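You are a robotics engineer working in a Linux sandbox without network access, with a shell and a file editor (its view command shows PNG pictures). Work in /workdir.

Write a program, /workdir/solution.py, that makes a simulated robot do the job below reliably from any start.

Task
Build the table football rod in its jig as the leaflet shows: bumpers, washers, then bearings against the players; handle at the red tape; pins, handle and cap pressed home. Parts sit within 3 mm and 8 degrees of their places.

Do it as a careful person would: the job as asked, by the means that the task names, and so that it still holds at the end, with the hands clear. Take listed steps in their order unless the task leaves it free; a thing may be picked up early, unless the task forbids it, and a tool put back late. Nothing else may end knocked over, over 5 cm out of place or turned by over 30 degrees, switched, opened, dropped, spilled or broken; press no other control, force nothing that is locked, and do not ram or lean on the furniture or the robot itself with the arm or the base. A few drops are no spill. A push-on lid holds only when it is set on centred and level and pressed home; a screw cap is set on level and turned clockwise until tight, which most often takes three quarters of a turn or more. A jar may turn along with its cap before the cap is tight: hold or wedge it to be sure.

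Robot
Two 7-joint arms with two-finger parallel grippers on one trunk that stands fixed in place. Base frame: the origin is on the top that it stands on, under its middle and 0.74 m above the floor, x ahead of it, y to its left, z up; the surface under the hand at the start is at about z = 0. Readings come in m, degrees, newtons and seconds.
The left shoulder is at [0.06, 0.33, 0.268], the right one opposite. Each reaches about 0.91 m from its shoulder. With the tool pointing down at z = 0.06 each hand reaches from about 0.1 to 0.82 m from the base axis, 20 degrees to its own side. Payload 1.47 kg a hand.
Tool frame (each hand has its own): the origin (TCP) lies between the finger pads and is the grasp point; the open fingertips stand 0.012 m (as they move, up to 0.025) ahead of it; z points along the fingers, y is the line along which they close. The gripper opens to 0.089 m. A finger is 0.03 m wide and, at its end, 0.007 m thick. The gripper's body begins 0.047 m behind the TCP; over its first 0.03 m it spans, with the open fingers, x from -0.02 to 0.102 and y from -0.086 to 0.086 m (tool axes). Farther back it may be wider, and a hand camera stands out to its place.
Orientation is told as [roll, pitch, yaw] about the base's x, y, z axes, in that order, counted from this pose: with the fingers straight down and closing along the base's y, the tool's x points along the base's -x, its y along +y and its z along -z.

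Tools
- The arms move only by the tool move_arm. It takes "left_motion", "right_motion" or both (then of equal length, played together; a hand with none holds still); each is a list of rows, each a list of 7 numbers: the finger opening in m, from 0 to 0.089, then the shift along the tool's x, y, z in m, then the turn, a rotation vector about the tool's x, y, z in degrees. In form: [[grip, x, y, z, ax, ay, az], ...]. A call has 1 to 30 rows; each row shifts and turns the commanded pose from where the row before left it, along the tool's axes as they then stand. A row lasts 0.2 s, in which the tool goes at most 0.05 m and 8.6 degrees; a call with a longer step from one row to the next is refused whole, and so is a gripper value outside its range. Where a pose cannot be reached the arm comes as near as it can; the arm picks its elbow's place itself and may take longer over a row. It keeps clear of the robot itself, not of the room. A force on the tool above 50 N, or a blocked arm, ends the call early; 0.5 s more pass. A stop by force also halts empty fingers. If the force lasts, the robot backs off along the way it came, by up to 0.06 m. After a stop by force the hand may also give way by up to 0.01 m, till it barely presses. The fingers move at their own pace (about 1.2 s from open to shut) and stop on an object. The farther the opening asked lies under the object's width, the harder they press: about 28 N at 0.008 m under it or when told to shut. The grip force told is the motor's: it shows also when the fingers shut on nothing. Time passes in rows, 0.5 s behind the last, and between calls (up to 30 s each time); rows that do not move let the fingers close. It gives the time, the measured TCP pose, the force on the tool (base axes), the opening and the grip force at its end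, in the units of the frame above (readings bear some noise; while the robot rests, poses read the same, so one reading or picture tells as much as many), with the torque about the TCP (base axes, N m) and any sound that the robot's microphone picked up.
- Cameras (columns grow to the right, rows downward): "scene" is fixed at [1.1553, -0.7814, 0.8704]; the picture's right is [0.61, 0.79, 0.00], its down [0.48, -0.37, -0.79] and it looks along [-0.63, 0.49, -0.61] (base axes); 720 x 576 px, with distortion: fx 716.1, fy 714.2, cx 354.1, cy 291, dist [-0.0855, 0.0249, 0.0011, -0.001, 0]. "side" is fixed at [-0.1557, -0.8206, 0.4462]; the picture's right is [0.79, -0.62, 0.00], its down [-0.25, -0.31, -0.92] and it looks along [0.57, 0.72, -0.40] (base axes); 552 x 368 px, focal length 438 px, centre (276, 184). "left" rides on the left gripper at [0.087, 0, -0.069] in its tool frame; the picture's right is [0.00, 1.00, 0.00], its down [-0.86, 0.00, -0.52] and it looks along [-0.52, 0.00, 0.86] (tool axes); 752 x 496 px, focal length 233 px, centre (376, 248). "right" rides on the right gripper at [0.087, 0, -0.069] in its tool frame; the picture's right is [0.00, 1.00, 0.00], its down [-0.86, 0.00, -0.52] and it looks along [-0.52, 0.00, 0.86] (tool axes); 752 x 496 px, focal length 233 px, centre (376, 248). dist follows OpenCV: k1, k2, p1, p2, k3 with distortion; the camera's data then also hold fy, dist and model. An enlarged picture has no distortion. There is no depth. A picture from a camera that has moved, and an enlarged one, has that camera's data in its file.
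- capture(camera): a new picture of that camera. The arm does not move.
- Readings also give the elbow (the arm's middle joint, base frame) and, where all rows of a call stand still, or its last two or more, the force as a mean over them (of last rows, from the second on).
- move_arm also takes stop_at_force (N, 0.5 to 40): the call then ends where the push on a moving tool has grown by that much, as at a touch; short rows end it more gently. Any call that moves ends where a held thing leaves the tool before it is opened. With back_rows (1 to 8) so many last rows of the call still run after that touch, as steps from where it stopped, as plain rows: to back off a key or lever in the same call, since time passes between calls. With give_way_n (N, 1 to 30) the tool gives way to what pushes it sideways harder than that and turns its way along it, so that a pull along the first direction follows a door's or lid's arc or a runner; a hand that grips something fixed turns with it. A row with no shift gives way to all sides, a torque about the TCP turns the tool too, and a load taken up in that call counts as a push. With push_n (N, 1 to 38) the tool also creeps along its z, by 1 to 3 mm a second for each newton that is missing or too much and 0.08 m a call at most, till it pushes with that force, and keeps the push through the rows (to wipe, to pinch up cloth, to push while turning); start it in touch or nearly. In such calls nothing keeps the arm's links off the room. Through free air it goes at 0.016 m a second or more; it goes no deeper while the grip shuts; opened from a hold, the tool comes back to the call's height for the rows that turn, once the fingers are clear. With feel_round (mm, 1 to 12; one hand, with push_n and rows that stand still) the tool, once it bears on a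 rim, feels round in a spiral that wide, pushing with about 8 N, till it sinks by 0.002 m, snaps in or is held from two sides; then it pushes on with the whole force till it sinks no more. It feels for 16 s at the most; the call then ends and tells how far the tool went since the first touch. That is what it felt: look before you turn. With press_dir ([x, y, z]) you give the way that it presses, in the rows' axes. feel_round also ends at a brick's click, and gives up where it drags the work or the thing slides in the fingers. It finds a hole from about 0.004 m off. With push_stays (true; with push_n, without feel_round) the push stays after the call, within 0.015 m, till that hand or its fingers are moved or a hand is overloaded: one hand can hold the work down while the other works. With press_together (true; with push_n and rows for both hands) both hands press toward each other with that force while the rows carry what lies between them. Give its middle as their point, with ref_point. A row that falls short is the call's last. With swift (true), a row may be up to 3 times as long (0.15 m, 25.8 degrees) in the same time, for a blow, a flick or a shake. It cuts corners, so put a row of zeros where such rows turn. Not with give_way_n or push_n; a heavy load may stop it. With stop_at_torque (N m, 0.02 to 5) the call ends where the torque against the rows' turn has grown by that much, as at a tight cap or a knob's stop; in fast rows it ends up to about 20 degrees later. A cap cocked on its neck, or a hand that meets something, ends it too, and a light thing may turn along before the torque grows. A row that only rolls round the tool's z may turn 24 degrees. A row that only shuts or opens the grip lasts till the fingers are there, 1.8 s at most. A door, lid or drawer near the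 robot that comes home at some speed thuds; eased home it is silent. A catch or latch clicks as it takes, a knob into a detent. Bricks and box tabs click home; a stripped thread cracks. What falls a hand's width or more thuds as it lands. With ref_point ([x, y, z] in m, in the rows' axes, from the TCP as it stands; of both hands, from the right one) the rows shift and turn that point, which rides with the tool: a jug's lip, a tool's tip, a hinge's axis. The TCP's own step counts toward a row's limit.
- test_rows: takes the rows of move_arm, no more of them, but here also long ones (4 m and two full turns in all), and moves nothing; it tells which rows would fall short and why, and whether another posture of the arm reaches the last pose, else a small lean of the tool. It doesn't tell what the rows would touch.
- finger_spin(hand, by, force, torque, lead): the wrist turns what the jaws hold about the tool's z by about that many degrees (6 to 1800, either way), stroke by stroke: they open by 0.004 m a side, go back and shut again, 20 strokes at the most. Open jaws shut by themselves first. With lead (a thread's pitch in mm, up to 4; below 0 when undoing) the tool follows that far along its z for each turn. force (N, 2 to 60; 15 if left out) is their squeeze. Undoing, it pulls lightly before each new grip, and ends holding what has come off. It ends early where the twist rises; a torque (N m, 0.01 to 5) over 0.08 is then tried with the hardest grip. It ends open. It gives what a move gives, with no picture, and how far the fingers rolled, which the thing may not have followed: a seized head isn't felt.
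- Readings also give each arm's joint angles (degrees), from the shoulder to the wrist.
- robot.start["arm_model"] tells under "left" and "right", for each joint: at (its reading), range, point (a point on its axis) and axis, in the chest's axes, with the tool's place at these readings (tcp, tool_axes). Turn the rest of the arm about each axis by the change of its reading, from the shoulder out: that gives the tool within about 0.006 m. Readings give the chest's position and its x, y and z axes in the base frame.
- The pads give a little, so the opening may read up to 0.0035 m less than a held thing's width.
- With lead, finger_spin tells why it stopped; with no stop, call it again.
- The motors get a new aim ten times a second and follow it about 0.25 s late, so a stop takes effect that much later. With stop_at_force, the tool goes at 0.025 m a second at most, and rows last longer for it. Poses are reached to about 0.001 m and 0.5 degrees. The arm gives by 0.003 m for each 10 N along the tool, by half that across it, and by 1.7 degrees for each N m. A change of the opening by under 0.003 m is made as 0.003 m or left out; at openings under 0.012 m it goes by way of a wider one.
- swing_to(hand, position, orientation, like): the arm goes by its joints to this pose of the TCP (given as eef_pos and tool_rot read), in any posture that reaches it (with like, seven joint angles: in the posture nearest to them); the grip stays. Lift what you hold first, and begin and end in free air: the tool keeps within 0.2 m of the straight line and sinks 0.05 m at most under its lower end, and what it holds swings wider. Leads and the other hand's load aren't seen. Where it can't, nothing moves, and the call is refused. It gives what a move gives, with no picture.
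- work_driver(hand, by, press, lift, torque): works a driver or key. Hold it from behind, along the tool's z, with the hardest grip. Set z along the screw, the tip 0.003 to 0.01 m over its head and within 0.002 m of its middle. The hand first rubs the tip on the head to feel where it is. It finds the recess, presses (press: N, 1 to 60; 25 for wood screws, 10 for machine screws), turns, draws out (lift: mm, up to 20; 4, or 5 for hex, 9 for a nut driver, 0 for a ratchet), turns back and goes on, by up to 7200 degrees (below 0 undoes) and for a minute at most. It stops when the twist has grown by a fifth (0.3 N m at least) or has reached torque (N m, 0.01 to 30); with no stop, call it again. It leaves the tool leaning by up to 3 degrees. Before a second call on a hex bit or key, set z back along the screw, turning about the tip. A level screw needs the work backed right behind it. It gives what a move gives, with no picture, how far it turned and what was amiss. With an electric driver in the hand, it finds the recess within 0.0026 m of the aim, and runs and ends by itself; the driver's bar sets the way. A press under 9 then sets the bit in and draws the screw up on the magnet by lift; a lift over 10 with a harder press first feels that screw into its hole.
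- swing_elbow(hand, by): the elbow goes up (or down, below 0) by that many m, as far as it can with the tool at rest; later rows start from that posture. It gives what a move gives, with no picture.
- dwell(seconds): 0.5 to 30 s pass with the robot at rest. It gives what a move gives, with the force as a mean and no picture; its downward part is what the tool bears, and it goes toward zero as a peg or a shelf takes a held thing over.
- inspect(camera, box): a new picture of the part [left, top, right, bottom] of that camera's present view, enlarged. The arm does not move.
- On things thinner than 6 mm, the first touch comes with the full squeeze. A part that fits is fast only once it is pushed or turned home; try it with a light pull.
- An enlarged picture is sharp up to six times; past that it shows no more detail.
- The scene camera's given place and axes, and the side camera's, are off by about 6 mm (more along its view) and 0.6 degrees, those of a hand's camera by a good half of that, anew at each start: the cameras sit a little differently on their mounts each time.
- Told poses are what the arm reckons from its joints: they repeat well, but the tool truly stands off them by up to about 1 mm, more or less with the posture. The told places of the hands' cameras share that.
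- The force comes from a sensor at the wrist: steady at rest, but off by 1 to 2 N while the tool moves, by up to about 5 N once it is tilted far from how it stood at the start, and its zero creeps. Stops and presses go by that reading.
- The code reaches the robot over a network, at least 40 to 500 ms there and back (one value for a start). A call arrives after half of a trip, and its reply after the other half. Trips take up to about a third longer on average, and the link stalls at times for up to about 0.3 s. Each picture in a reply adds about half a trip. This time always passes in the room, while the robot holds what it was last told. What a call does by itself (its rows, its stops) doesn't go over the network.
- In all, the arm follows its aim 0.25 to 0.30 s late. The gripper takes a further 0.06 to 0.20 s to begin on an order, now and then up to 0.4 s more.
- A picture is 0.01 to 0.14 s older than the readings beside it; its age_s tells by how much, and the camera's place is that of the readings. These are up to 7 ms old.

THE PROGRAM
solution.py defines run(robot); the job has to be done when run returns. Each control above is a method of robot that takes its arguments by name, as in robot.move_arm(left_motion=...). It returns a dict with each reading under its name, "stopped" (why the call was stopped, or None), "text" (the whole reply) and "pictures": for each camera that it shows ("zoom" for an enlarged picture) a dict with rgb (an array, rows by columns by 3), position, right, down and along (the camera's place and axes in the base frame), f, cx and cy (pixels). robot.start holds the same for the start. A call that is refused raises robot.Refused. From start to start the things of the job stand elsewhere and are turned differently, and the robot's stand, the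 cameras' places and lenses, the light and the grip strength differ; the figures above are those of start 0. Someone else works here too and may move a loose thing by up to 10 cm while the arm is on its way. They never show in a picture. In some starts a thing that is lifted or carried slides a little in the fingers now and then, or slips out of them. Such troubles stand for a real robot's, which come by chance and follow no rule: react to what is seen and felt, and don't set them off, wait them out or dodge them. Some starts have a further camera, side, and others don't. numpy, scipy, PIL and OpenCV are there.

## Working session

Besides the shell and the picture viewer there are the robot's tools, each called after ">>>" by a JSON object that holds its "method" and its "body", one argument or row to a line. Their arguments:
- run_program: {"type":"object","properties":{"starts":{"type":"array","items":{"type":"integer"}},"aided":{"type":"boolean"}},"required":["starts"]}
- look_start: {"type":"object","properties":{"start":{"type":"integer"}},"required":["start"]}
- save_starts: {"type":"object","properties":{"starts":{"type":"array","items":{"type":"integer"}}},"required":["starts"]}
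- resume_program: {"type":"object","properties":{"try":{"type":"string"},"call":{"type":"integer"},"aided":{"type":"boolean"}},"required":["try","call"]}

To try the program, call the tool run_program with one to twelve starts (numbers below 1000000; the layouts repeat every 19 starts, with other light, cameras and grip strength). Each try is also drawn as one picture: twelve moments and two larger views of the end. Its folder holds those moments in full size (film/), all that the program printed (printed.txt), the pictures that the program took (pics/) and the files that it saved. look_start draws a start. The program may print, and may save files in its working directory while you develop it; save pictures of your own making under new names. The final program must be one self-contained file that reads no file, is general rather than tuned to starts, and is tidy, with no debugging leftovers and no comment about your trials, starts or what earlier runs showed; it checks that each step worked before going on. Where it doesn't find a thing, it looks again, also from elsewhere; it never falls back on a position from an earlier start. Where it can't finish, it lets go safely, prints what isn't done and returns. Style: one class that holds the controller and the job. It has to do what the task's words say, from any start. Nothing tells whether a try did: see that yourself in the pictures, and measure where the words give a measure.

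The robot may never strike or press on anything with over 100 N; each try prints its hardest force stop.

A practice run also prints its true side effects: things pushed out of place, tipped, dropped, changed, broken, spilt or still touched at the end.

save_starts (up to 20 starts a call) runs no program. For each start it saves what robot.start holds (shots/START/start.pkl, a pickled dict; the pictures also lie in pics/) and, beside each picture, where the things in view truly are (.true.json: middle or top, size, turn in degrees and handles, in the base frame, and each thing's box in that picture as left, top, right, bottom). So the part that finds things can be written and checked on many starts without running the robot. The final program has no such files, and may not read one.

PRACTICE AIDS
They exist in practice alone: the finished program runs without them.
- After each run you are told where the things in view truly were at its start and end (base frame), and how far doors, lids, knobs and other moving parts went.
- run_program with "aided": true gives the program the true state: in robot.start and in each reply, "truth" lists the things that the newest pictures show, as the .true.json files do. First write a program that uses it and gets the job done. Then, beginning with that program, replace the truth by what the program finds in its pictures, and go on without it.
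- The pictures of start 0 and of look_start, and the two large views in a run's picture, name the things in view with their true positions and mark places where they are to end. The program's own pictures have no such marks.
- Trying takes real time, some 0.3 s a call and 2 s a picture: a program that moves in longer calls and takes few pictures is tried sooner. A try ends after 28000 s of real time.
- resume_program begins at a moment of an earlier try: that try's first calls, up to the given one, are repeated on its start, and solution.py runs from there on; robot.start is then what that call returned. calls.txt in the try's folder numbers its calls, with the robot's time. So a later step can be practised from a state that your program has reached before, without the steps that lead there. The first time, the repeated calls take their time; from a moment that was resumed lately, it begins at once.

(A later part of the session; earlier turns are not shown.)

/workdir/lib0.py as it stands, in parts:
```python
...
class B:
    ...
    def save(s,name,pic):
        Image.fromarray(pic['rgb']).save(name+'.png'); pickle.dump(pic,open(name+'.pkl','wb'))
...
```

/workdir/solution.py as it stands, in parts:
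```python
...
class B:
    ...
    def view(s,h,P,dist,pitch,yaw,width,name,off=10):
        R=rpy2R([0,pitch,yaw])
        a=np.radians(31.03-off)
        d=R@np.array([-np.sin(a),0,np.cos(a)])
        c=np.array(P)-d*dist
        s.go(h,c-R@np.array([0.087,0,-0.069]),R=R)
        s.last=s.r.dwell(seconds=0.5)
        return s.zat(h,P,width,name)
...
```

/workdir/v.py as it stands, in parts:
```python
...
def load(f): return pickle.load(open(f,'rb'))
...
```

```bash
cd /workdir
mkdir -p src; cat > src/a_head.py <<'E'
"""Builds the table football rod in its jig with two arms and their hand cameras."""

import cv2
import numpy as np
from scipy.optimize import least_squares
from scipy.spatial.transform import Rotation

HANDS = ("left", "right")
SIDE = {"left": 1.0, "right": -1.0}
OTHER = {"left": "right", "right": "left"}
X, Y, Z = np.eye(3)
MAX_OPENING = 0.089
TRAVEL_Z = 0.16


def unit(vector):
    return np.asarray(vector, float) / np.linalg.norm(vector)


def turn(axis, degrees):
    return Rotation.from_rotvec(unit(axis) * degrees, degrees=True).as_matrix()


def heading(vector):
    return float(np.degrees(np.arctan2(vector[1], vector[0])))


def wrap(degrees, period=360.0):
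    return (degrees + period / 2) % period - period / 2


def level(point, z):
    return np.array([point[0], point[1], z])


def attitude(yaw, pitch=0.0, roll=0.0):
    """Tool axes as columns. A positive pitch lowers the camera's side of the hand."""
    return turn(Z, yaw) @ turn(Y, pitch) @ turn(X, roll) @ np.diag([-1.0, 1.0, -1.0])


def tip_reach(opening):
    """How far the fingertips stand ahead of the TCP at this opening."""
    return float(np.interp(opening, [0.0, 0.016, 0.032, 0.045, 0.06, 0.089],
                           [0.0241, 0.0249, 0.0246, 0.0235, 0.021, 0.0122]))


def project(view, points):
    local = (np.asarray(points, float) - view["at"]) @ view["axes"]
    return view["centre"] + view["f"] * local[..., :2] / np.maximum(local[..., 2:], 1e-4)


def sight(view, pixels):
    flat = (np.asarray(pixels, float) - view["centre"]) / view["f"]
    return np.concatenate([flat, np.ones_like(flat[..., :1])], -1) @ view["axes"].T


def on_plane(view, pixels, origin, normal=Z):
    """Where the lines of sight meet a plane; a number as origin is a level plane's height."""
    origin = Z * origin if np.isscalar(origin) else origin
    rays = sight(view, pixels)
    return view["at"] + rays * (((origin - view["at"]) @ normal) / (rays @ normal))[..., None]


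def corrected(picture, mount_error):
    """A picture with its camera's pose put right by a shift and a turn in the camera's axes."""
    axes = np.column_stack([picture["right"], picture["down"], picture["along"]])
    axes = Rotation.from_matrix(axes).as_matrix()
    return {"rgb": picture["rgb"], "f": picture["f"], "raw": picture,
            "centre": np.array([picture["cx"], picture["cy"]]) - 0.5,
            "at": np.array(picture["position"]) + axes @ mount_error[:3],
            "axes": axes @ Rotation.from_rotvec(mount_error[3:]).as_matrix()}

E
cat > src/c_motion.py <<'E'

class RodBuilder:
    """Drives the robot and does the job. Lengths are in m, angles in degrees, forces in N."""

    def __init__(self, robot):
        self.robot = robot
        self.state = robot.start
        self.aim = {hand: self.pose(hand) for hand in HANDS}
        self.opening = {hand: min(MAX_OPENING, self.width(hand)) for hand in HANDS}
        self.shoulder, self.mount = {}, {}
        for hand in HANDS:
            model = robot.start["arm_model"][hand]
            self.shoulder[hand] = np.add(model["point"][0], robot.start["chest position"])
            camera = corrected(robot.start["pictures"][hand], np.zeros(6))
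            axes = np.array(model["tool_axes"]).T
            self.mount[hand] = (axes.T @ (camera["at"] - self.pose(hand)[0]), axes.T @ camera["axes"])
        self.mount_error = {hand: np.zeros(6) for hand in HANDS}

    # ------------------------------------------------------------------ readings and moves

    def pose(self, hand):
        roll, pitch, yaw = self.state[hand + "_tool_rot"]
        return np.array(self.state[hand + "_eef_pos"]), attitude(yaw, pitch, roll)

    def width(self, hand):
        return self.state[hand + "_grip_width"]

    def force(self, hand):
        return np.array(self.state[hand + "_contact_force"])

    def wound_yaw(self, hand, position, axes):
        """The tool's yaw, counted so that the wrist's stop never lies between two values."""
        outward = heading(position - self.shoulder[hand])
        return outward + (heading(axes[:, 1]) - 90.0 - outward) % 360.0

    def rows(self, hand, poses, step=0.045, least=1, spin=8.0):
        """Rows that lead from the present aim through the poses, each along a straight line."""
        position, axes = self.aim[hand]
        rows = []
        for goal, goal_axes in poses:
            first = self.wound_yaw(hand, position, axes)
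            last = self.wound_yaw(hand, goal, goal_axes)
            if abs(wrap(last - first)) < 20.0:
                last = first + wrap(last - first)
            lean = turn(Z, -first) @ axes
            tilt = Rotation.from_matrix(lean.T @ turn(Z, -last) @ goal_axes).as_rotvec()
            angle = abs(last - first) + np.degrees(np.linalg.norm(tilt))
            count = int(np.ceil(max(least, np.linalg.norm(goal - position) / step, angle / spin)))
            shift = (goal - position) / count
            for share in np.arange(1, count + 1) / count:
                after = (turn(Z, first + (last - first) * share) @ lean
                         @ Rotation.from_rotvec(tilt * share).as_matrix())
                spun = Rotation.from_matrix(axes.T @ after).as_rotvec(degrees=True)
                rows.append([self.opening[hand], *map(float, axes.T @ shift), *map(float, spun)])
                axes = after
            position = goal
        return rows

    def still(self, hand, count=1):
        return [[self.opening[hand]] + [0.0] * 6] * count

    def play(self, motions, **options):
        """Plays the rows of one or both hands. Returns False if they did not run to their end."""
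        length = max(len(rows) for rows in motions.values())
        motions = {hand: rows + self.still(hand, length - len(rows)) for hand, rows in motions.items()}
        for start in range(0, length, 30):
            part = {hand: rows[start:start + 30] for hand, rows in motions.items()}
            self.state = self.robot.move_arm(**{hand + "_motion": rows for hand, rows in part.items()}, **options)
            cut = bool(self.state["stopped"]) or "out of reach" in self.state["text"]
            for hand, rows in part.items():
                before = self.aim[hand][0]
                position, axes = self.aim[hand]
                for row in rows:
                    position = position + axes @ row[1:4]
                    axes = axes @ Rotation.from_rotvec(row[4:], degrees=True).as_matrix()
                if cut and "on the row's line" in self.state["text"] and np.linalg.norm(position - before) > 0:
                    line = unit(position - before)
                    position = before + line * ((self.pose(hand)[0] - before) @ line)
                elif cut or "push_n" in options or "give_way_n" in options:
                    position, axes = self.pose(hand)
                self.aim[hand] = (position, axes)
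            if cut:
                return False
        return True

    def move(self, hand, position, axes=None, step=0.045, rest=0, **options):
        axes = self.aim[hand][1] if axes is None else axes
        rows = self.rows(hand, [(np.asarray(position, float), axes)], step)
        return self.play({hand: rows + self.still(hand, rest)}, **options)

    def shift(self, hand, offset, **options):
        return self.move(hand, self.aim[hand][0] + offset, **options)

    def set_grip(self, hand, opening):
        self.opening[hand] = float(np.clip(opening, 0.0, MAX_OPENING))
        self.play({hand: self.still(hand)})

    def route(self, hand, position, axes):
        """Poses that lead up to the travelling height, across, and down to the goal."""
        here, here_axes = self.aim[hand]
        if np.linalg.norm((position - here)[:2]) < 0.012 and np.trace(here_axes.T @ axes) > 2.97:
            return [(position, axes)]
        return [(level(here, max(here[2], TRAVEL_Z)), here_axes),
                (level(position, max(position[2], TRAVEL_Z)), axes), (position, axes)]

    def travel(self, hand, position, axes):
        rows = self.rows(hand, self.route(hand, np.asarray(position, float), axes))
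        return self.play({hand: rows + self.still(hand, 2)})

    # ------------------------------------------------------------------ cameras

    def camera(self, hand, pose=None):
        """The whole view that the hand's camera has with the tool at a pose, without a picture."""
        position, axes = pose or self.pose(hand)
        offset, camera_axes = self.mount[hand]
        right, down, along = (axes @ camera_axes).T
        picture = dict(self.robot.start["pictures"][hand], position=position + axes @ offset,
                       right=right, down=down, along=along)
        return corrected(picture, self.mount_error[hand])

    def enlarge(self, hand, box):
        picture = self.robot.inspect(camera=hand, box=[int(round(edge)) for edge in box])["pictures"]["zoom"]
        return corrected(picture, self.mount_error[hand])

    def snap(self, hand, point, span):
        """An enlarged picture of a region, span wide, round a point."""
        camera = self.camera(hand)
        size = np.array(camera["rgb"].shape[1::-1], float)
        depth = max((point - camera["at"]) @ camera["axes"][:, 2], 0.03)
        half = np.minimum(max(40.0, camera["f"] * span / depth / 2), size / 2)
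        middle = np.clip(project(camera, point), half, size - half)
        return self.enlarge(hand, [*(middle - half), *(middle + half)])

    def viewpoint(self, hand, point, distance, yaw, slant=0.0):
        """The tool pose whose camera sees a point from this far, slant degrees off the plumb line."""
        axes = attitude(yaw, 12.0 - slant)
        line = axes @ turn(Y, -12.0) @ Z
        return point - line * distance - axes @ self.mount[hand][0], axes
E
cat > dev_collect.py <<'E'

import pickle
def run(robot):
    b=RodBuilder(robot); out={'tiles':[],'cal':[],'close':[]}
    truth={}
    def note(t):
        for x in t: truth[(x['name'],tuple(x['centre']))]=x
    note(robot.start['truth'])
    for x,y,pitch in ((0.42,0.25,12),(0.28,0.18,0)):
        b.play({h:b.rows(h,[(np.array([x,SIDE[h]*y,0.30]),attitude(180,pitch))])+b.still(h,2) for h in HANDS})
        print(b.state['left_joint angles'],b.state['right_joint angles'],b.state['stopped'])
        for h in HANDS:
            for u in (0,226,452):
                v=b.enlarge(h,[u,0,u+300,300]); out['tiles'].append((h,v['raw']))
    print(v['rgb'].shape)
    c=[t for t in truth.values() if t['name']=='player rod'][0]['centre'][1]
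    park=lambda h: b.travel(h,[0.22,SIDE[h]*0.60,0.25],attitude(180))
    for h in HANDS:
        park(OTHER[h])
        for dy,yaw,slant,d in ((0,180,0,.22),(0.085,90,25,.2),(-0.085,90,-10,.2),(-0.085,270,25,.2),(0.085,270,-10,.2),(0,180,30,.27)):
            P=np.array([.298,c+dy,.012])
            ok=b.travel(h,*b.viewpoint(h,P,d,yaw,slant))
            out['cal'].append((h,b.snap(h,P,0.22 if dy==0 else 0.15)['raw']))
            print(h,ok,np.round(b.state[h+'_joint angles']))
    h='right'
    for t in sorted(truth.values(),key=lambda t:t['centre'][1]):
        if t['name'] in('football player','player chest','push pin'):
            P=np.array(t['centre'])
            if P[1]>0.02 and h=='right': park('right'); h='left'
            yaw=heading(P-b.shoulder[h])+180
            if P[0]>0.45: yaw=-60 if P[1]>c else 60
            if P[0]<0.2: yaw=180
            ok=b.travel(h,*b.viewpoint(h,P,0.24,yaw,15 if P[0]<0.2 else 0))
            out['close'].append((h,t,b.snap(h,P,0.2)['raw']))
            print(h,t['name'],P,ok,np.round(b.state[h+'_joint angles']))
    out['truth']=list(truth.values())
    pickle.dump(out,open('data.pkl','wb'))
E
cat src/a_head.py src/c_motion.py dev_collect.py > solution.py
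```

```text
(no output)
```

>>> {"method": "run_program", "body": {
  "starts": [20,14,4,37],
  "aided": true
}}

```text
start 20: the program ran to its end; ended at 111 s after 59 calls; force stops 0; side effects: none; picture: runs/010_start20/film.png
truly, at the start (base frame, m): football player middle [0.438, 0.199, 0.013], turned -93.0 degrees; player chest middle [0.303, 0.251, 0.007], turned 52.0 degrees; football player middle [0.43, 0.268, 0.013], turned -97.0 degrees; player chest middle [0.119, -0.03, 0.007], turned -13.0 degrees; football player middle [0.413, 0.335, 0.013], turned 90.0 degrees; player chest middle [0.449, -0.074, 0.007], turned -114.0 degrees; player rod middle [0.188, -0.07, 0.022], turned 90.0 degrees; rod bumper middle [0.405, -0.27, 0.019], turned 90.0 degrees; rod bumper middle [0.473, -0.27, 0.019], turned 90.0 degrees; rod washer middle [0.405, -0.318, 0.021], turned 90.0 degrees; rod washer middle [0.473, -0.318, 0.021], turned 90.0 degrees; rod bearing middle [0.405, -0.366, 0.025], turned -126.0 degrees; rod bearing middle [0.473, -0.366, 0.025], turned -126.0 degrees; end cap middle [0.473, -0.439, 0.017], turned -90.0 degrees; push pin middle [0.402, -0.01, 0.004], turned 129.0 degrees; push pin middle [0.222, -0.249, 0.004], turned -77.0 degrees
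truly, at the end (base frame, m): football player middle [0.438, 0.199, 0.013], turned -93.0 degrees; player chest middle [0.303, 0.251, 0.007], turned 52.0 degrees; football player middle [0.43, 0.268, 0.013], turned -97.0 degrees; player chest middle [0.119, -0.03, 0.007], turned -13.0 degrees; football player middle [0.413, 0.335, 0.013], turned 90.0 degrees; player chest middle [0.449, -0.074, 0.007], turned -114.0 degrees; player rod middle [0.188, -0.07, 0.022], turned 90.0 degrees; rod bumper middle [0.405, -0.27, 0.019], turned 90.0 degrees; rod bumper middle [0.473, -0.27, 0.019], turned 90.0 degrees; rod washer middle [0.405, -0.318, 0.021], turned 90.0 degrees; rod washer middle [0.473, -0.318, 0.021], turned 90.0 degrees; rod bearing middle [0.405, -0.366, 0.025], turned -126.0 degrees; rod bearing middle [0.473, -0.366, 0.025], turned -126.0 degrees; end cap middle [0.473, -0.439, 0.017], turned -90.0 degrees; push pin middle [0.402, -0.01, 0.004], turned 129.0 degrees; push pin middle [0.222, -0.249, 0.004], turned -77.0 degrees
[-0.8, -32.0, 12.1, 137.1, 5.0, 62.3, 8.1] [-134.7, 34.6, 155.5, 136.4, -20.4, 65.7, 30.2] None
[7.0, -45.6, 18.6, 140.3, 13.3, 84.0, 18.9] [-114.8, 46.6, 159.0, 140.3, -15.3, 84.6, 51.7] None
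(496, 752, 3)
left True [-12. -21.  82. 136.  14.  44.  61.]
left True [  6.  -3.  50. 132.  -6.  60. -32.]
left True [ 15.   1.  43. 143.  33.  20. -62.]
left True [ 25.  18.  40. 118.  -9.  37. 159.]
left True [ 36.  26.  33. 105. -23.  75. 168.]
left True [ 12.  16.  42. 105.   4.  74.  52.]
right True [-89.  33. 152. 159. -34.  51.  88.]
right True [-90.   8. 144. 143.   5.  33. 140.]
right True [-89.  -2. 144. 134. -12.  63. 152.]
right True [-73.  48. 120. 149. -47.  80. -11.]
right True [-73.  60. 102. 158. -65.  45.  -8.]
right True [-62.  26. 107. 126. -12.  74.  54.]
right push pin [ 0.222 -0.249  0.004] False [-109.   99.  153.  177.  -33.   97.   47.]
right player chest [ 0.449 -0.074  0.007] True [-73.  47. 111. 145. -56.  57.  41.]
right player chest [ 0.119 -0.03   0.007] True [-59.  37. 143. 153. -21.  60. 101.]
right push pin [ 0.402 -0.01   0.004] True [-66.  42. 112. 145. -52.  52.  39.]
left football player [0.438 0.199 0.013] True [ 11. -33.   8. 161.   7.  40.  -6.]
left player chest [0.303 0.251 0.007] True [ 10. -86.   8. 181.  10.  73.  -8.]
left football player [0.43  0.268 0.013] True [  1. -40.   9. 165.   9.  43.  -7.]
left football player [0.413 0.335 0.013] True [ -6. -46.   6. 168.   6.  46.  -4.]

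start 14: the program ran to its end; ended at 118 s after 59 calls; force stops 0; side effects: none; picture: runs/010_start14/film.png
truly, at the start (base frame, m): football player middle [0.408, 0.083, 0.013], turned -100.0 degrees; player chest middle [0.27, 0.126, 0.007], turned -168.0 degrees; football player middle [0.444, 0.195, 0.013], turned -71.0 degrees; player chest middle [0.46, -0.299, 0.007], turned 8.0 degrees; football player middle [0.278, 0.213, 0.013], turned -85.0 degrees; player chest middle [0.521, 0.107, 0.007], turned 121.0 degrees; player rod middle [0.188, -0.17, 0.022], turned 90.0 degrees; rod bumper middle [0.405, -0.37, 0.019], turned 90.0 degrees; rod bumper middle [0.473, -0.37, 0.019], turned 90.0 degrees; rod washer middle [0.405, -0.418, 0.021], turned 90.0 degrees; rod washer middle [0.473, -0.418, 0.021], turned 90.0 degrees; rod bearing middle [0.405, -0.466, 0.025], turned -126.0 degrees; rod bearing middle [0.473, -0.466, 0.025], turned -126.0 degrees; end cap middle [0.473, -0.539, 0.017], turned -90.0 degrees; push pin middle [0.229, 0.054, 0.004], turned -174.0 degrees; push pin middle [0.14, -0.44, 0.004], turned 93.0 degrees
truly, at the end (base frame, m): football player middle [0.408, 0.083, 0.013], turned -100.0 degrees; player chest middle [0.27, 0.126, 0.007], turned -168.0 degrees; football player middle [0.444, 0.195, 0.013], turned -71.0 degrees; player chest middle [0.46, -0.299, 0.007], turned 8.0 degrees; football player middle [0.278, 0.213, 0.013], turned -85.0 degrees; player chest middle [0.521, 0.107, 0.007], turned 121.0 degrees; player rod middle [0.188, -0.17, 0.022], turned 90.0 degrees; rod bumper middle [0.405, -0.37, 0.019], turned 90.0 degrees; rod bumper middle [0.473, -0.37, 0.019], turned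 90.0 degrees; rod washer middle [0.405, -0.418, 0.021], turned 90.0 degrees; rod washer middle [0.473, -0.418, 0.021], turned 90.0 degrees; rod bearing middle [0.405, -0.466, 0.025], turned -126.0 degrees; rod bearing middle [0.473, -0.466, 0.025], turned -126.0 degrees; end cap middle [0.473, -0.539, 0.017], turned -90.0 degrees; push pin middle [0.229, 0.054, 0.004], turned -174.0 degrees; push pin middle [0.14, -0.44, 0.004], turned 93.0 degrees
[-3.0, -32.2, 13.9, 137.1, 6.2, 62.5, 7.0] [-3.7, -32.4, 14.5, 137.2, 6.4, 62.3, 7.0] None
[5.4, -46.4, 19.9, 140.5, 14.3, 84.0, 18.0] [4.9, -46.5, 20.0, 140.5, 14.5, 84.2, 17.4] None
(496, 752, 3)
left True [-45. -30. 114. 114.  21.  50.  60.]
left True [-71. -20. 128. 113.  10.  66. -38.]
left True [-79. -19. 141. 124.  48.  28. -64.]
left True [-67. -51. 114.  90.  60.  64. 125.]
left True [-74. -61. 114.  74.  39.  93. 134.]
left True [-89. -39. 128.  80.  41.  91.  37.]
right True [ 19. -66.  38. 173.  31.  61.  26.]
right True [-16. -39.  57. 152.  54.  57.  94.]
right True [-30. -45.  75. 149.  28.  64. 107.]
right True [ 17. -37.   6. 163. -10.  59. -62.]
right True [ 35. -34. -15. 171.  21.  35. -85.]
right True [  4. -17.  19. 135.  13.  78.  17.]
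right push pin [ 0.14  -0.44   0.004] False [-10. -78.  -3. 172.  -4.  93. -10.]
right player chest [ 0.46  -0.299  0.007] True [-48.  15.  67. 119. -23.  66. 152.]
left push pin [0.229 0.054 0.004] True [-95.  61. 150. 172. -34.  57.  25.]
left football player [0.408 0.083 0.013] True [-99.  36. 134. 154. -37.  46.  28.]
left player chest [0.521 0.107 0.007] True [-116.  -40.  134.   82.   20.   79.  138.]
left player chest [0.27  0.126 0.007] True [-99.  79. 143. 174. -43.  74.  34.]
left football player [0.444 0.195 0.013] True [-100.   55.  123.  155.  -55.   62.   42.]
left football player [0.278 0.213 0.013] True [-119.   97.  151.  178.  -35.   88.   31.]

start 4: the program ran to its end; ended at 123 s after 59 calls; force stops 0; side effects: none; picture: runs/010_start4/film.png
truly, at the start (base frame, m): football player middle [0.363, 0.27, 0.013], turned -116.0 degrees; player chest middle [0.447, 0.073, 0.007], turned -115.0 degrees; football player middle [0.459, 0.374, 0.013], turned -70.0 degrees; player chest middle [0.253, 0.273, 0.007], turned -142.0 degrees; football player middle [0.294, 0.487, 0.013], turned -109.0 degrees; player chest middle [0.304, -0.214, 0.007], turned -50.0 degrees; player rod middle [0.188, 0.03, 0.022], turned 90.0 degrees; rod bumper middle [0.405, -0.17, 0.019], turned 90.0 degrees; rod bumper middle [0.473, -0.17, 0.019], turned 90.0 degrees; rod washer middle [0.405, -0.218, 0.021], turned 90.0 degrees; rod washer middle [0.473, -0.218, 0.021], turned 90.0 degrees; rod bearing middle [0.405, -0.266, 0.025], turned -126.0 degrees; rod bearing middle [0.473, -0.266, 0.025], turned -126.0 degrees; end cap middle [0.473, -0.339, 0.017], turned -90.0 degrees; push pin middle [0.081, -0.058, 0.004], turned 29.0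 degrees; push pin middle [0.323, -0.271, 0.004], turned 115.0 degrees
truly, at the end (base frame, m): football player middle [0.363, 0.27, 0.013], turned -116.0 degrees; player chest middle [0.447, 0.073, 0.007], turned -115.0 degrees; football player middle [0.459, 0.374, 0.013], turned -70.0 degrees; player chest middle [0.253, 0.273, 0.007], turned -142.0 degrees; football player middle [0.294, 0.487, 0.013], turned -109.0 degrees; player chest middle [0.304, -0.214, 0.007], turned -50.0 degrees; player rod middle [0.188, 0.03, 0.022], turned 90.0 degrees; rod bumper middle [0.405, -0.17, 0.019], turned 90.0 degrees; rod bumper middle [0.473, -0.17, 0.019], turned 90.0 degrees; rod washer middle [0.405, -0.218, 0.021], turned 90.0 degrees; rod washer middle [0.473, -0.218, 0.021], turned 90.0 degrees; rod bearing middle [0.405, -0.266, 0.025], turned -126.0 degrees; rod bearing middle [0.473, -0.266, 0.025], turned -126.0 degrees; end cap middle [0.473, -0.339, 0.017], turned -90.0 degrees; push pin middle [0.081, -0.058, 0.004], turned 29.0 degrees; push pin middle [0.323, -0.271, 0.004], turned 115.0 degrees
[1.2, -31.4, 10.5, 136.7, 3.7, 62.7, 9.3] [34.6, -32.5, -16.5, 136.6, -14.0, 63.9, 24.6] None
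[9.0, -45.1, 17.4, 140.3, 12.3, 83.8, 20.1] [40.4, -43.0, -4.4, 141.0, -2.9, 81.8, 37.3] None
(496, 752, 3)
left True [ 13. -36.  55. 154.  25.  46.  46.]
left True [ 21. -19.  24. 148.  -2.  59. -46.]
left True [ 39. -13.  10. 157.  42.  25. -77.]
left True [ -4.  -2.  61. 136.  15.  35. 136.]
left True [ -2.  17.  63. 125. -26.  70. 167.]
left True [  5.  -1.  36. 120.  13.  75.  36.]
right True [ 36. -12.  34. 144.  -7.  42.  74.]
right True [ 32.   9.  29. 125.   3.  35. 148.]
right True [ 38.  18.  25. 114. -18.  71. 163.]
right True [ 43.  -8.   9. 139.  -8.  60. -34.]
right True [ 54.  -5.   1. 149.  37.  21. -68.]
right True [ 35.   7.  12. 112.  12.  75.  43.]
right push pin [ 0.323 -0.271  0.004] True [ 20. -79.  -9. 180. -10.  67.   8.]
right player chest [ 0.304 -0.214  0.007] True [ 30. -79.  -6. 180.  -7.  67.   5.]
right push pin [ 0.081 -0.058  0.004] True [ 51. -46.  36. 158.  31.  66.  64.]
left player chest [0.447 0.073 0.007] True [ 16. -18.  18. 150.   9.  35.  -7.]
left football player [0.363 0.27  0.013] True [  6. -61.   6. 174.   7.  55.  -5.]
left player chest [0.253 0.273 0.007] False [ -13. -104.   23.  181.   29.   92.  -28.]
left football player [0.459 0.374 0.013] True [-96. -60.  82. 120.  48.  81.  87.]
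left football player [0.294 0.487 0.013] True [-53. -76.  21. 177.  24.  68. -19.]

start 37: the program ran to its end; ended at 104 s after 59 calls; force stops 0; side effects: none; picture: runs/010_start37/film.png
truly, at the start (base frame, m): football player middle [0.353, 0.146, 0.013], turned -105.0 degrees; player chest middle [0.087, -0.039, 0.007], turned 104.0 degrees; football player middle [0.368, 0.221, 0.013], turned -91.0 degrees; player chest middle [0.426, 0.021, 0.007], turned 23.0 degrees; football player middle [0.532, 0.272, 0.013], turned -115.0 degrees; player chest middle [0.139, 0.066, 0.007], turned -88.0 degrees; player rod middle [0.188, -0.12, 0.022], turned 90.0 degrees; rod bumper middle [0.405, -0.32, 0.019], turned 90.0 degrees; rod bumper middle [0.473, -0.32, 0.019], turned 90.0 degrees; rod washer middle [0.405, -0.368, 0.021], turned 90.0 degrees; rod washer middle [0.473, -0.368, 0.021], turned 90.0 degrees; rod bearing middle [0.405, -0.416, 0.025], turned -126.0 degrees; rod bearing middle [0.473, -0.416, 0.025], turned -126.0 degrees; end cap middle [0.473, -0.489, 0.017], turned -90.0 degrees; push pin middle [0.154, -0.131, 0.004], turned 162.0 degrees; push pin middle [0.25, -0.443, 0.004], turned 90.0 degrees
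truly, at the end (base frame, m): football player middle [0.353, 0.146, 0.013], turned -105.0 degrees; player chest middle [0.087, -0.039, 0.007], turned 104.0 degrees; football player middle [0.368, 0.221, 0.013], turned -91.0 degrees; player chest middle [0.426, 0.021, 0.007], turned 23.0 degrees; football player middle [0.532, 0.272, 0.013], turned -115.0 degrees; player chest middle [0.139, 0.066, 0.007], turned -88.0 degrees; player rod middle [0.188, -0.12, 0.022], turned 90.0 degrees; rod bumper middle [0.405, -0.32, 0.019], turned 90.0 degrees; rod bumper middle [0.473, -0.32, 0.019], turned 90.0 degrees; rod washer middle [0.405, -0.368, 0.021], turned 90.0 degrees; rod washer middle [0.473, -0.368, 0.021], turned 90.0 degrees; rod bearing middle [0.405, -0.416, 0.025], turned -126.0 degrees; rod bearing middle [0.473, -0.416, 0.025], turned -126.0 degrees; end cap middle [0.473, -0.489, 0.017], turned -90.0 degrees; push pin middle [0.154, -0.131, 0.004], turned 162.0 degrees; push pin middle [0.25, -0.443, 0.004], turned 90.0 degrees
[7.1, -31.2, 5.8, 137.0, 0.3, 62.3, 12.1] [-7.1, -32.7, 17.3, 137.0, 8.3, 62.8, 5.6] None
[15.5, -44.2, 13.1, 140.7, 9.1, 82.6, 23.9] [0.9, -47.5, 22.8, 140.2, 16.5, 85.1, 15.3] None
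(496, 752, 3)
left True [ 11.  14.  65. 124. -32.  51.  96.]
left True [-13.  22.  78. 122. -29.  69. -10.]
left True [-15.  28.  72. 135. -35.  22.  -8.]
left True [ 35.  25.  33. 106. -12.  41. 163.]
left True [ 44.  34.  28.  91. -23.  80. 169.]
left True [16. 26. 46. 94. -3. 76. 61.]
right True [ 13. -59.  50. 166.  38.  58.  27.]
right True [-24. -42.  69. 145.  60.  59.  96.]
right True [-36. -52.  83. 140.  36.  70. 107.]
right True [ 14. -32.  20. 159.  -1.  58. -60.]
right True [ 32. -26.   2. 167.  37.  32. -87.]
right True [ -4. -13.  34. 131.  16.  77.  22.]
right push pin [ 0.25  -0.443  0.004] False [ -41. -102.   19.  181.   21.   91.  -13.]
right push pin [ 0.154 -0.131  0.004] False [ -41. -102.   19.  181.   21.   91.  -13.]
right player chest [ 0.087 -0.039  0.007] False [ -41. -102.   19.  181.   21.   91.  -13.]
left player chest [0.426 0.021 0.007] True [ 17. -15.  23. 147.  10.  35.  -7.]
left player chest [0.139 0.066 0.007] True [ 34. -49.  40. 157.  34.  70.  48.]
left football player [0.353 0.146 0.013] True [ 23. -49.  10. 169.  10.  48.  -8.]
left football player [0.368 0.221 0.013] True [ 14. -55.   6. 172.   7.  51.  -5.]
left football player [0.532 0.272 0.013] True [-17.  24.  39. 100. -24.  72. 151.]
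```

```bash
cd /workdir
cat > t1.py <<'E'
import sys,pickle; exec(open('src/a_head.py').read())
from PIL import Image
out=[]
for s in (20,4):
    d=pickle.load(open(f'runs/010_start{s}/data.pkl','rb'))
    xs=np.arange(-.12,.72,.001); ys=np.arange(-.7,.7,.001)
    P=np.stack([*np.meshgrid(xs,ys,indexing='ij'),np.full((len(xs),len(ys)),.005)],-1)
    best=np.full(P.shape[:2],-1.); M=np.zeros((*P.shape[:2],3),np.uint8)
    for h,p in d['tiles']:
        v=corrected(p,np.zeros(6)); uv=project(v,P).astype(np.float32)
        ok=(uv[...,0]>0)&(uv[...,0]<751)&(uv[...,1]>0)&(uv[...,1]<495)
        im=cv2.remap(p['rgb'],uv[...,0],uv[...,1],cv2.INTER_LINEAR)
        r=P-v['at']; q=np.where(ok,-r[...,2]/np.linalg.norm(r,axis=-1),-1)
        M[q>best]=im[q>best]; best=np.maximum(best,q)
    print([(p['f'],p['cx'],p['cy']) for h,p in d['tiles'][:3]])
    out.append(M)
Image.fromarray(np.vstack(out)).save('pics/m.png')
E
python3 t1.py
```

```text
[(384.8, 621.7, 410.0), (384.8, 376.0, 410.0), (384.8, 130.3, 410.0)]
[(384.8, 621.7, 410.0), (384.8, 376.0, 410.0), (384.8, 130.3, 410.0)]
```

View /workdir/pics/m.png

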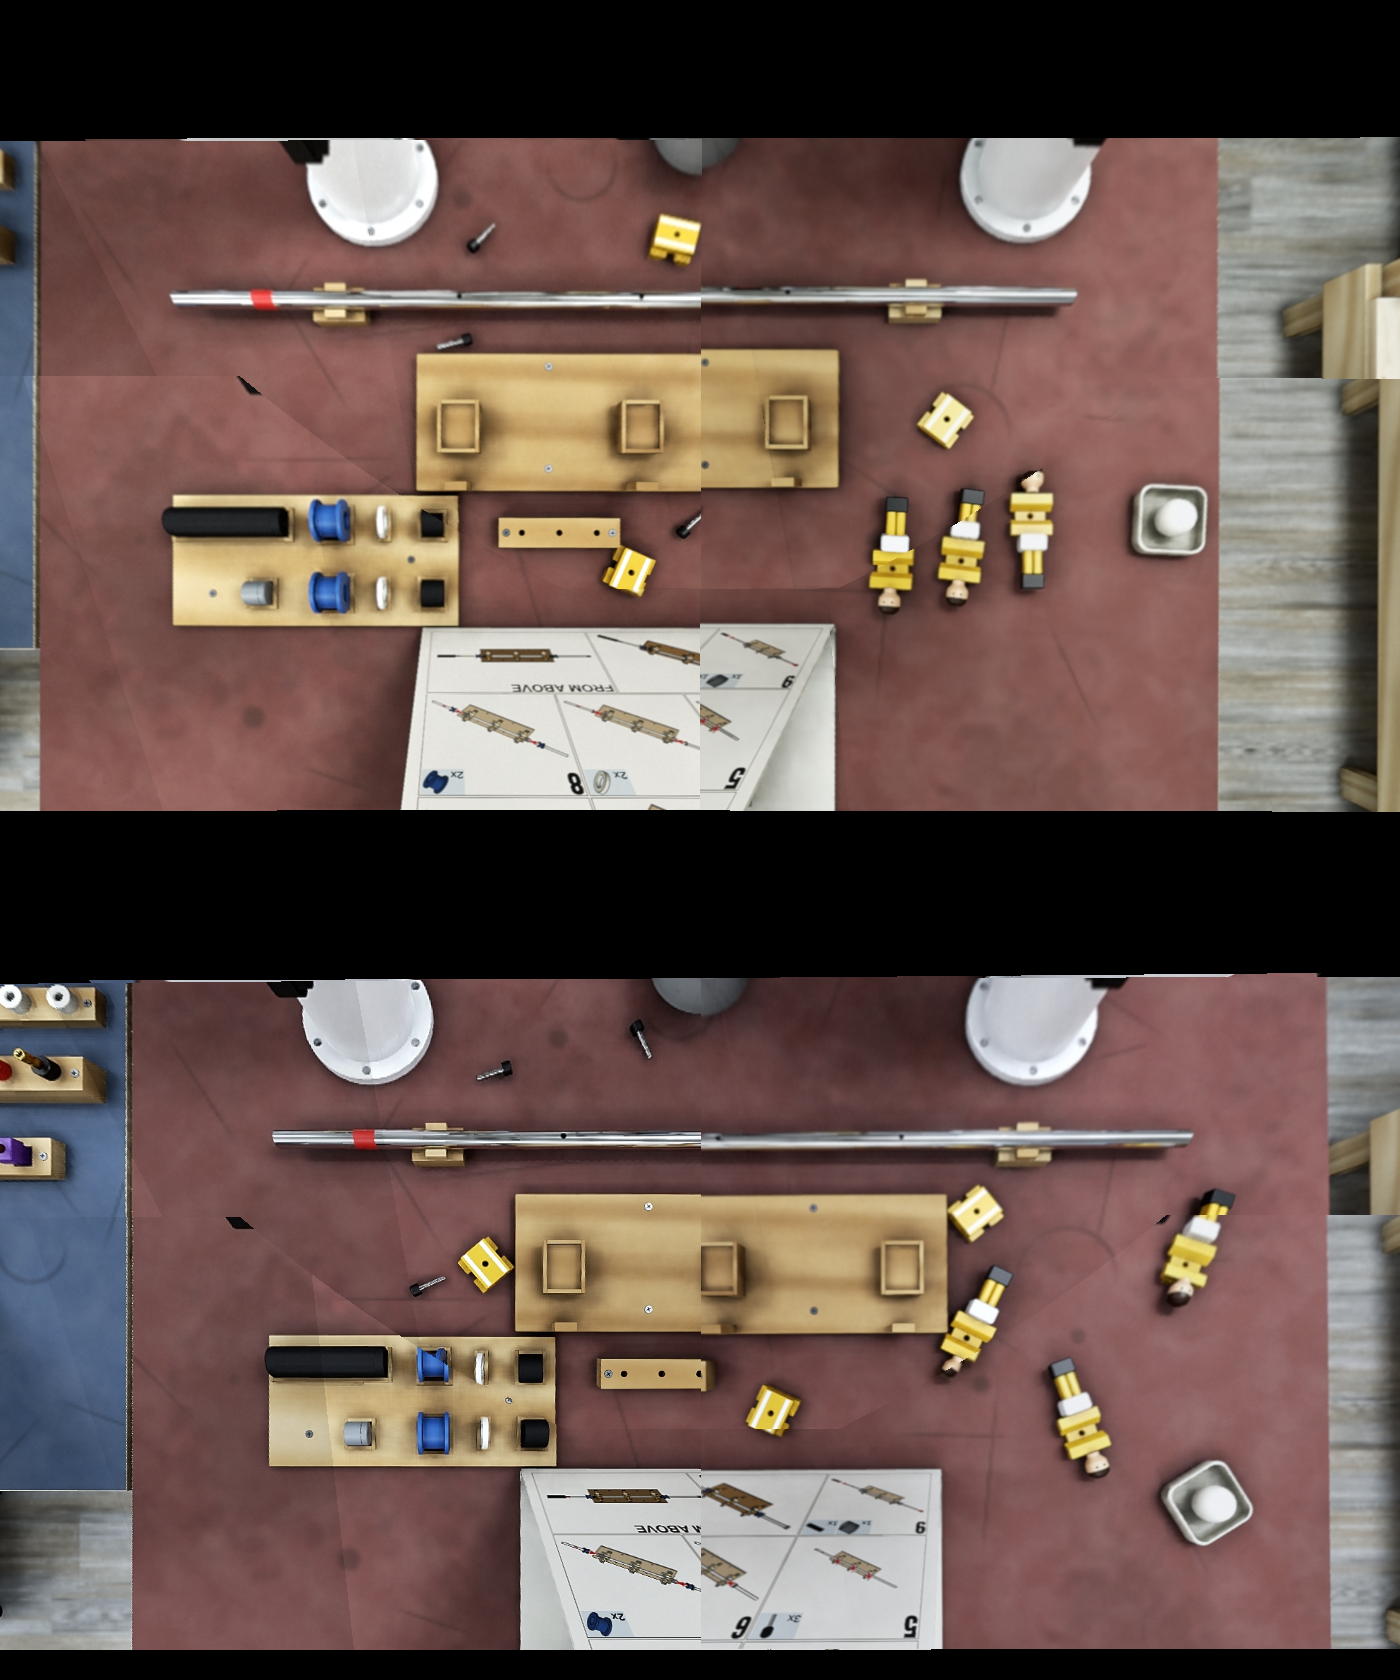

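>>> {"method": "save_starts", "body": {
  "starts": [100,101,102,103,104,105,106,107,108,109,110,111,112,113,114,115,116,117,118]
}}

```text
shots/100: start.pkl, pics/000_scene.true.json, pics/000_right.true.json, pics/000_left.true.json, pics/000_side.true.json
shots/101: start.pkl, pics/000_scene.true.json, pics/000_right.true.json, pics/000_left.true.json, pics/000_side.true.json
shots/102: start.pkl, pics/000_scene.true.json, pics/000_right.true.json, pics/000_left.true.json, pics/000_side.true.json
shots/103: start.pkl, pics/000_scene.true.json, pics/000_right.true.json, pics/000_left.true.json, pics/000_side.true.json
shots/104: start.pkl, pics/000_scene.true.json, pics/000_right.true.json, pics/000_left.true.json, pics/000_side.true.json
shots/105: start.pkl, pics/000_scene.true.json, pics/000_right.true.json, pics/000_left.true.json, pics/000_side.true.json
shots/106: start.pkl, pics/000_scene.true.json, pics/000_right.true.json, pics/000_left.true.json, pics/000_side.true.json
shots/107: start.pkl, pics/000_scene.true.json, pics/000_right.true.json, pics/000_left.true.json, pics/000_side.true.json
shots/108: start.pkl, pics/000_scene.true.json, pics/000_right.true.json, pics/000_left.true.json, pics/000_side.true.json
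shots/109: start.pkl, pics/000_scene.true.json, pics/000_right.true.json, pics/000_left.true.json, pics/000_side.true.json
shots/110: start.pkl, pics/000_scene.true.json, pics/000_right.true.json, pics/000_left.true.json, pics/000_side.true.json
shots/111: start.pkl, pics/000_scene.true.json, pics/000_right.true.json, pics/000_left.true.json, pics/000_side.true.json
shots/112: start.pkl, pics/000_scene.true.json, pics/000_right.true.json, pics/000_left.true.json, pics/000_side.true.json
shots/113: start.pkl, pics/000_scene.true.json, pics/000_right.true.json, pics/000_left.true.json, pics/000_side.true.json
shots/114: start.pkl, pics/000_scene.true.json, pics/000_right.true.json, pics/000_left.true.json, pics/000_side.true.json
shots/115: start.pkl, pics/000_scene.true.json, pics/000_right.true.json, pics/000_left.true.json, pics/000_side.true.json
shots/116: start.pkl, pics/000_scene.true.json, pics/000_right.true.json, pics/000_left.true.json, pics/000_side.true.json
shots/117: start.pkl, pics/000_scene.true.json, pics/000_right.true.json, pics/000_left.true.json, pics/000_side.true.json
shots/118: start.pkl, pics/000_scene.true.json, pics/000_right.true.json, pics/000_left.true.json, pics/000_side.true.json
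```

```bash
cd /workdir; cat > t2.py <<'E'
import sys,pickle,json; exec(open('src/a_head.py').read())
from PIL import Image
np.set_printoptions(precision=2,suppress=True,linewidth=150)
rows=[];ims=[]
for s in list(range(19))+list(range(100,119)):
    d=pickle.load(open(f'shots/{s}/start.pkl','rb'))
    for h in HANDS:
        f=d['pictures'][h]['rgb'][:260].astype(float)+8
        a=np.log(f[...,0]/f[...,1]); b=np.log(f[...,1]/f[...,2]); l=f.mean(-1)-8
        t=(a>.25)&(b<.25)&(b>-.25); w=(b>.3)&(a>0)
        g=d['pictures'][h]['rgb'].astype(float).mean(-1)
        noise=np.median(np.abs(g-cv2.blur(g,(3,3)))[:260][t])
        rows.append([s,np.median(a[t]),np.median(b[t]),np.median(l[t]),np.median(a[w]),np.median(b[w]),np.median(l[w]),noise])
        ims.append(d['pictures'][h]['rgb'])
r=np.array(rows); print('table a,b,l; wood a,b,l; noise');print(np.percentile(r[:,1:],[0,5,50,95,100],axis=0))
idx=[r[:,1].argmin(),r[:,1].argmax(),r[:,2].argmin(),r[:,2].argmax(),r[:,3].argmin(),r[:,3].argmax(),r[:,7].argmax(),r[:,7].argmin(),r[:,5].argmin()]
print(r[idx,0])
M=np.vstack([np.hstack([ims[i][:300,76:676] for i in idx[k:k+3]]) for k in (0,3,6)])
Image.fromarray(M).save('pics/m.png')
E
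python3 t2.py
```

```text
table a,b,l; wood a,b,l; noise
[[  0.28  -0.06  69.33   0.1    0.33 114.33   0.37]
 [  0.32  -0.02  73.5    0.14   0.35 121.17   0.4 ]
 [  0.39   0.05  92.67   0.18   0.39 146.67   0.7 ]
 [  0.47   0.12 108.92   0.25   0.45 168.42   1.26]
 [  0.73   0.24 152.33   0.51   0.57 200.     1.3 ]]
[ 16. 111. 105. 111.   6.   1. 106. 105.  10.]
```

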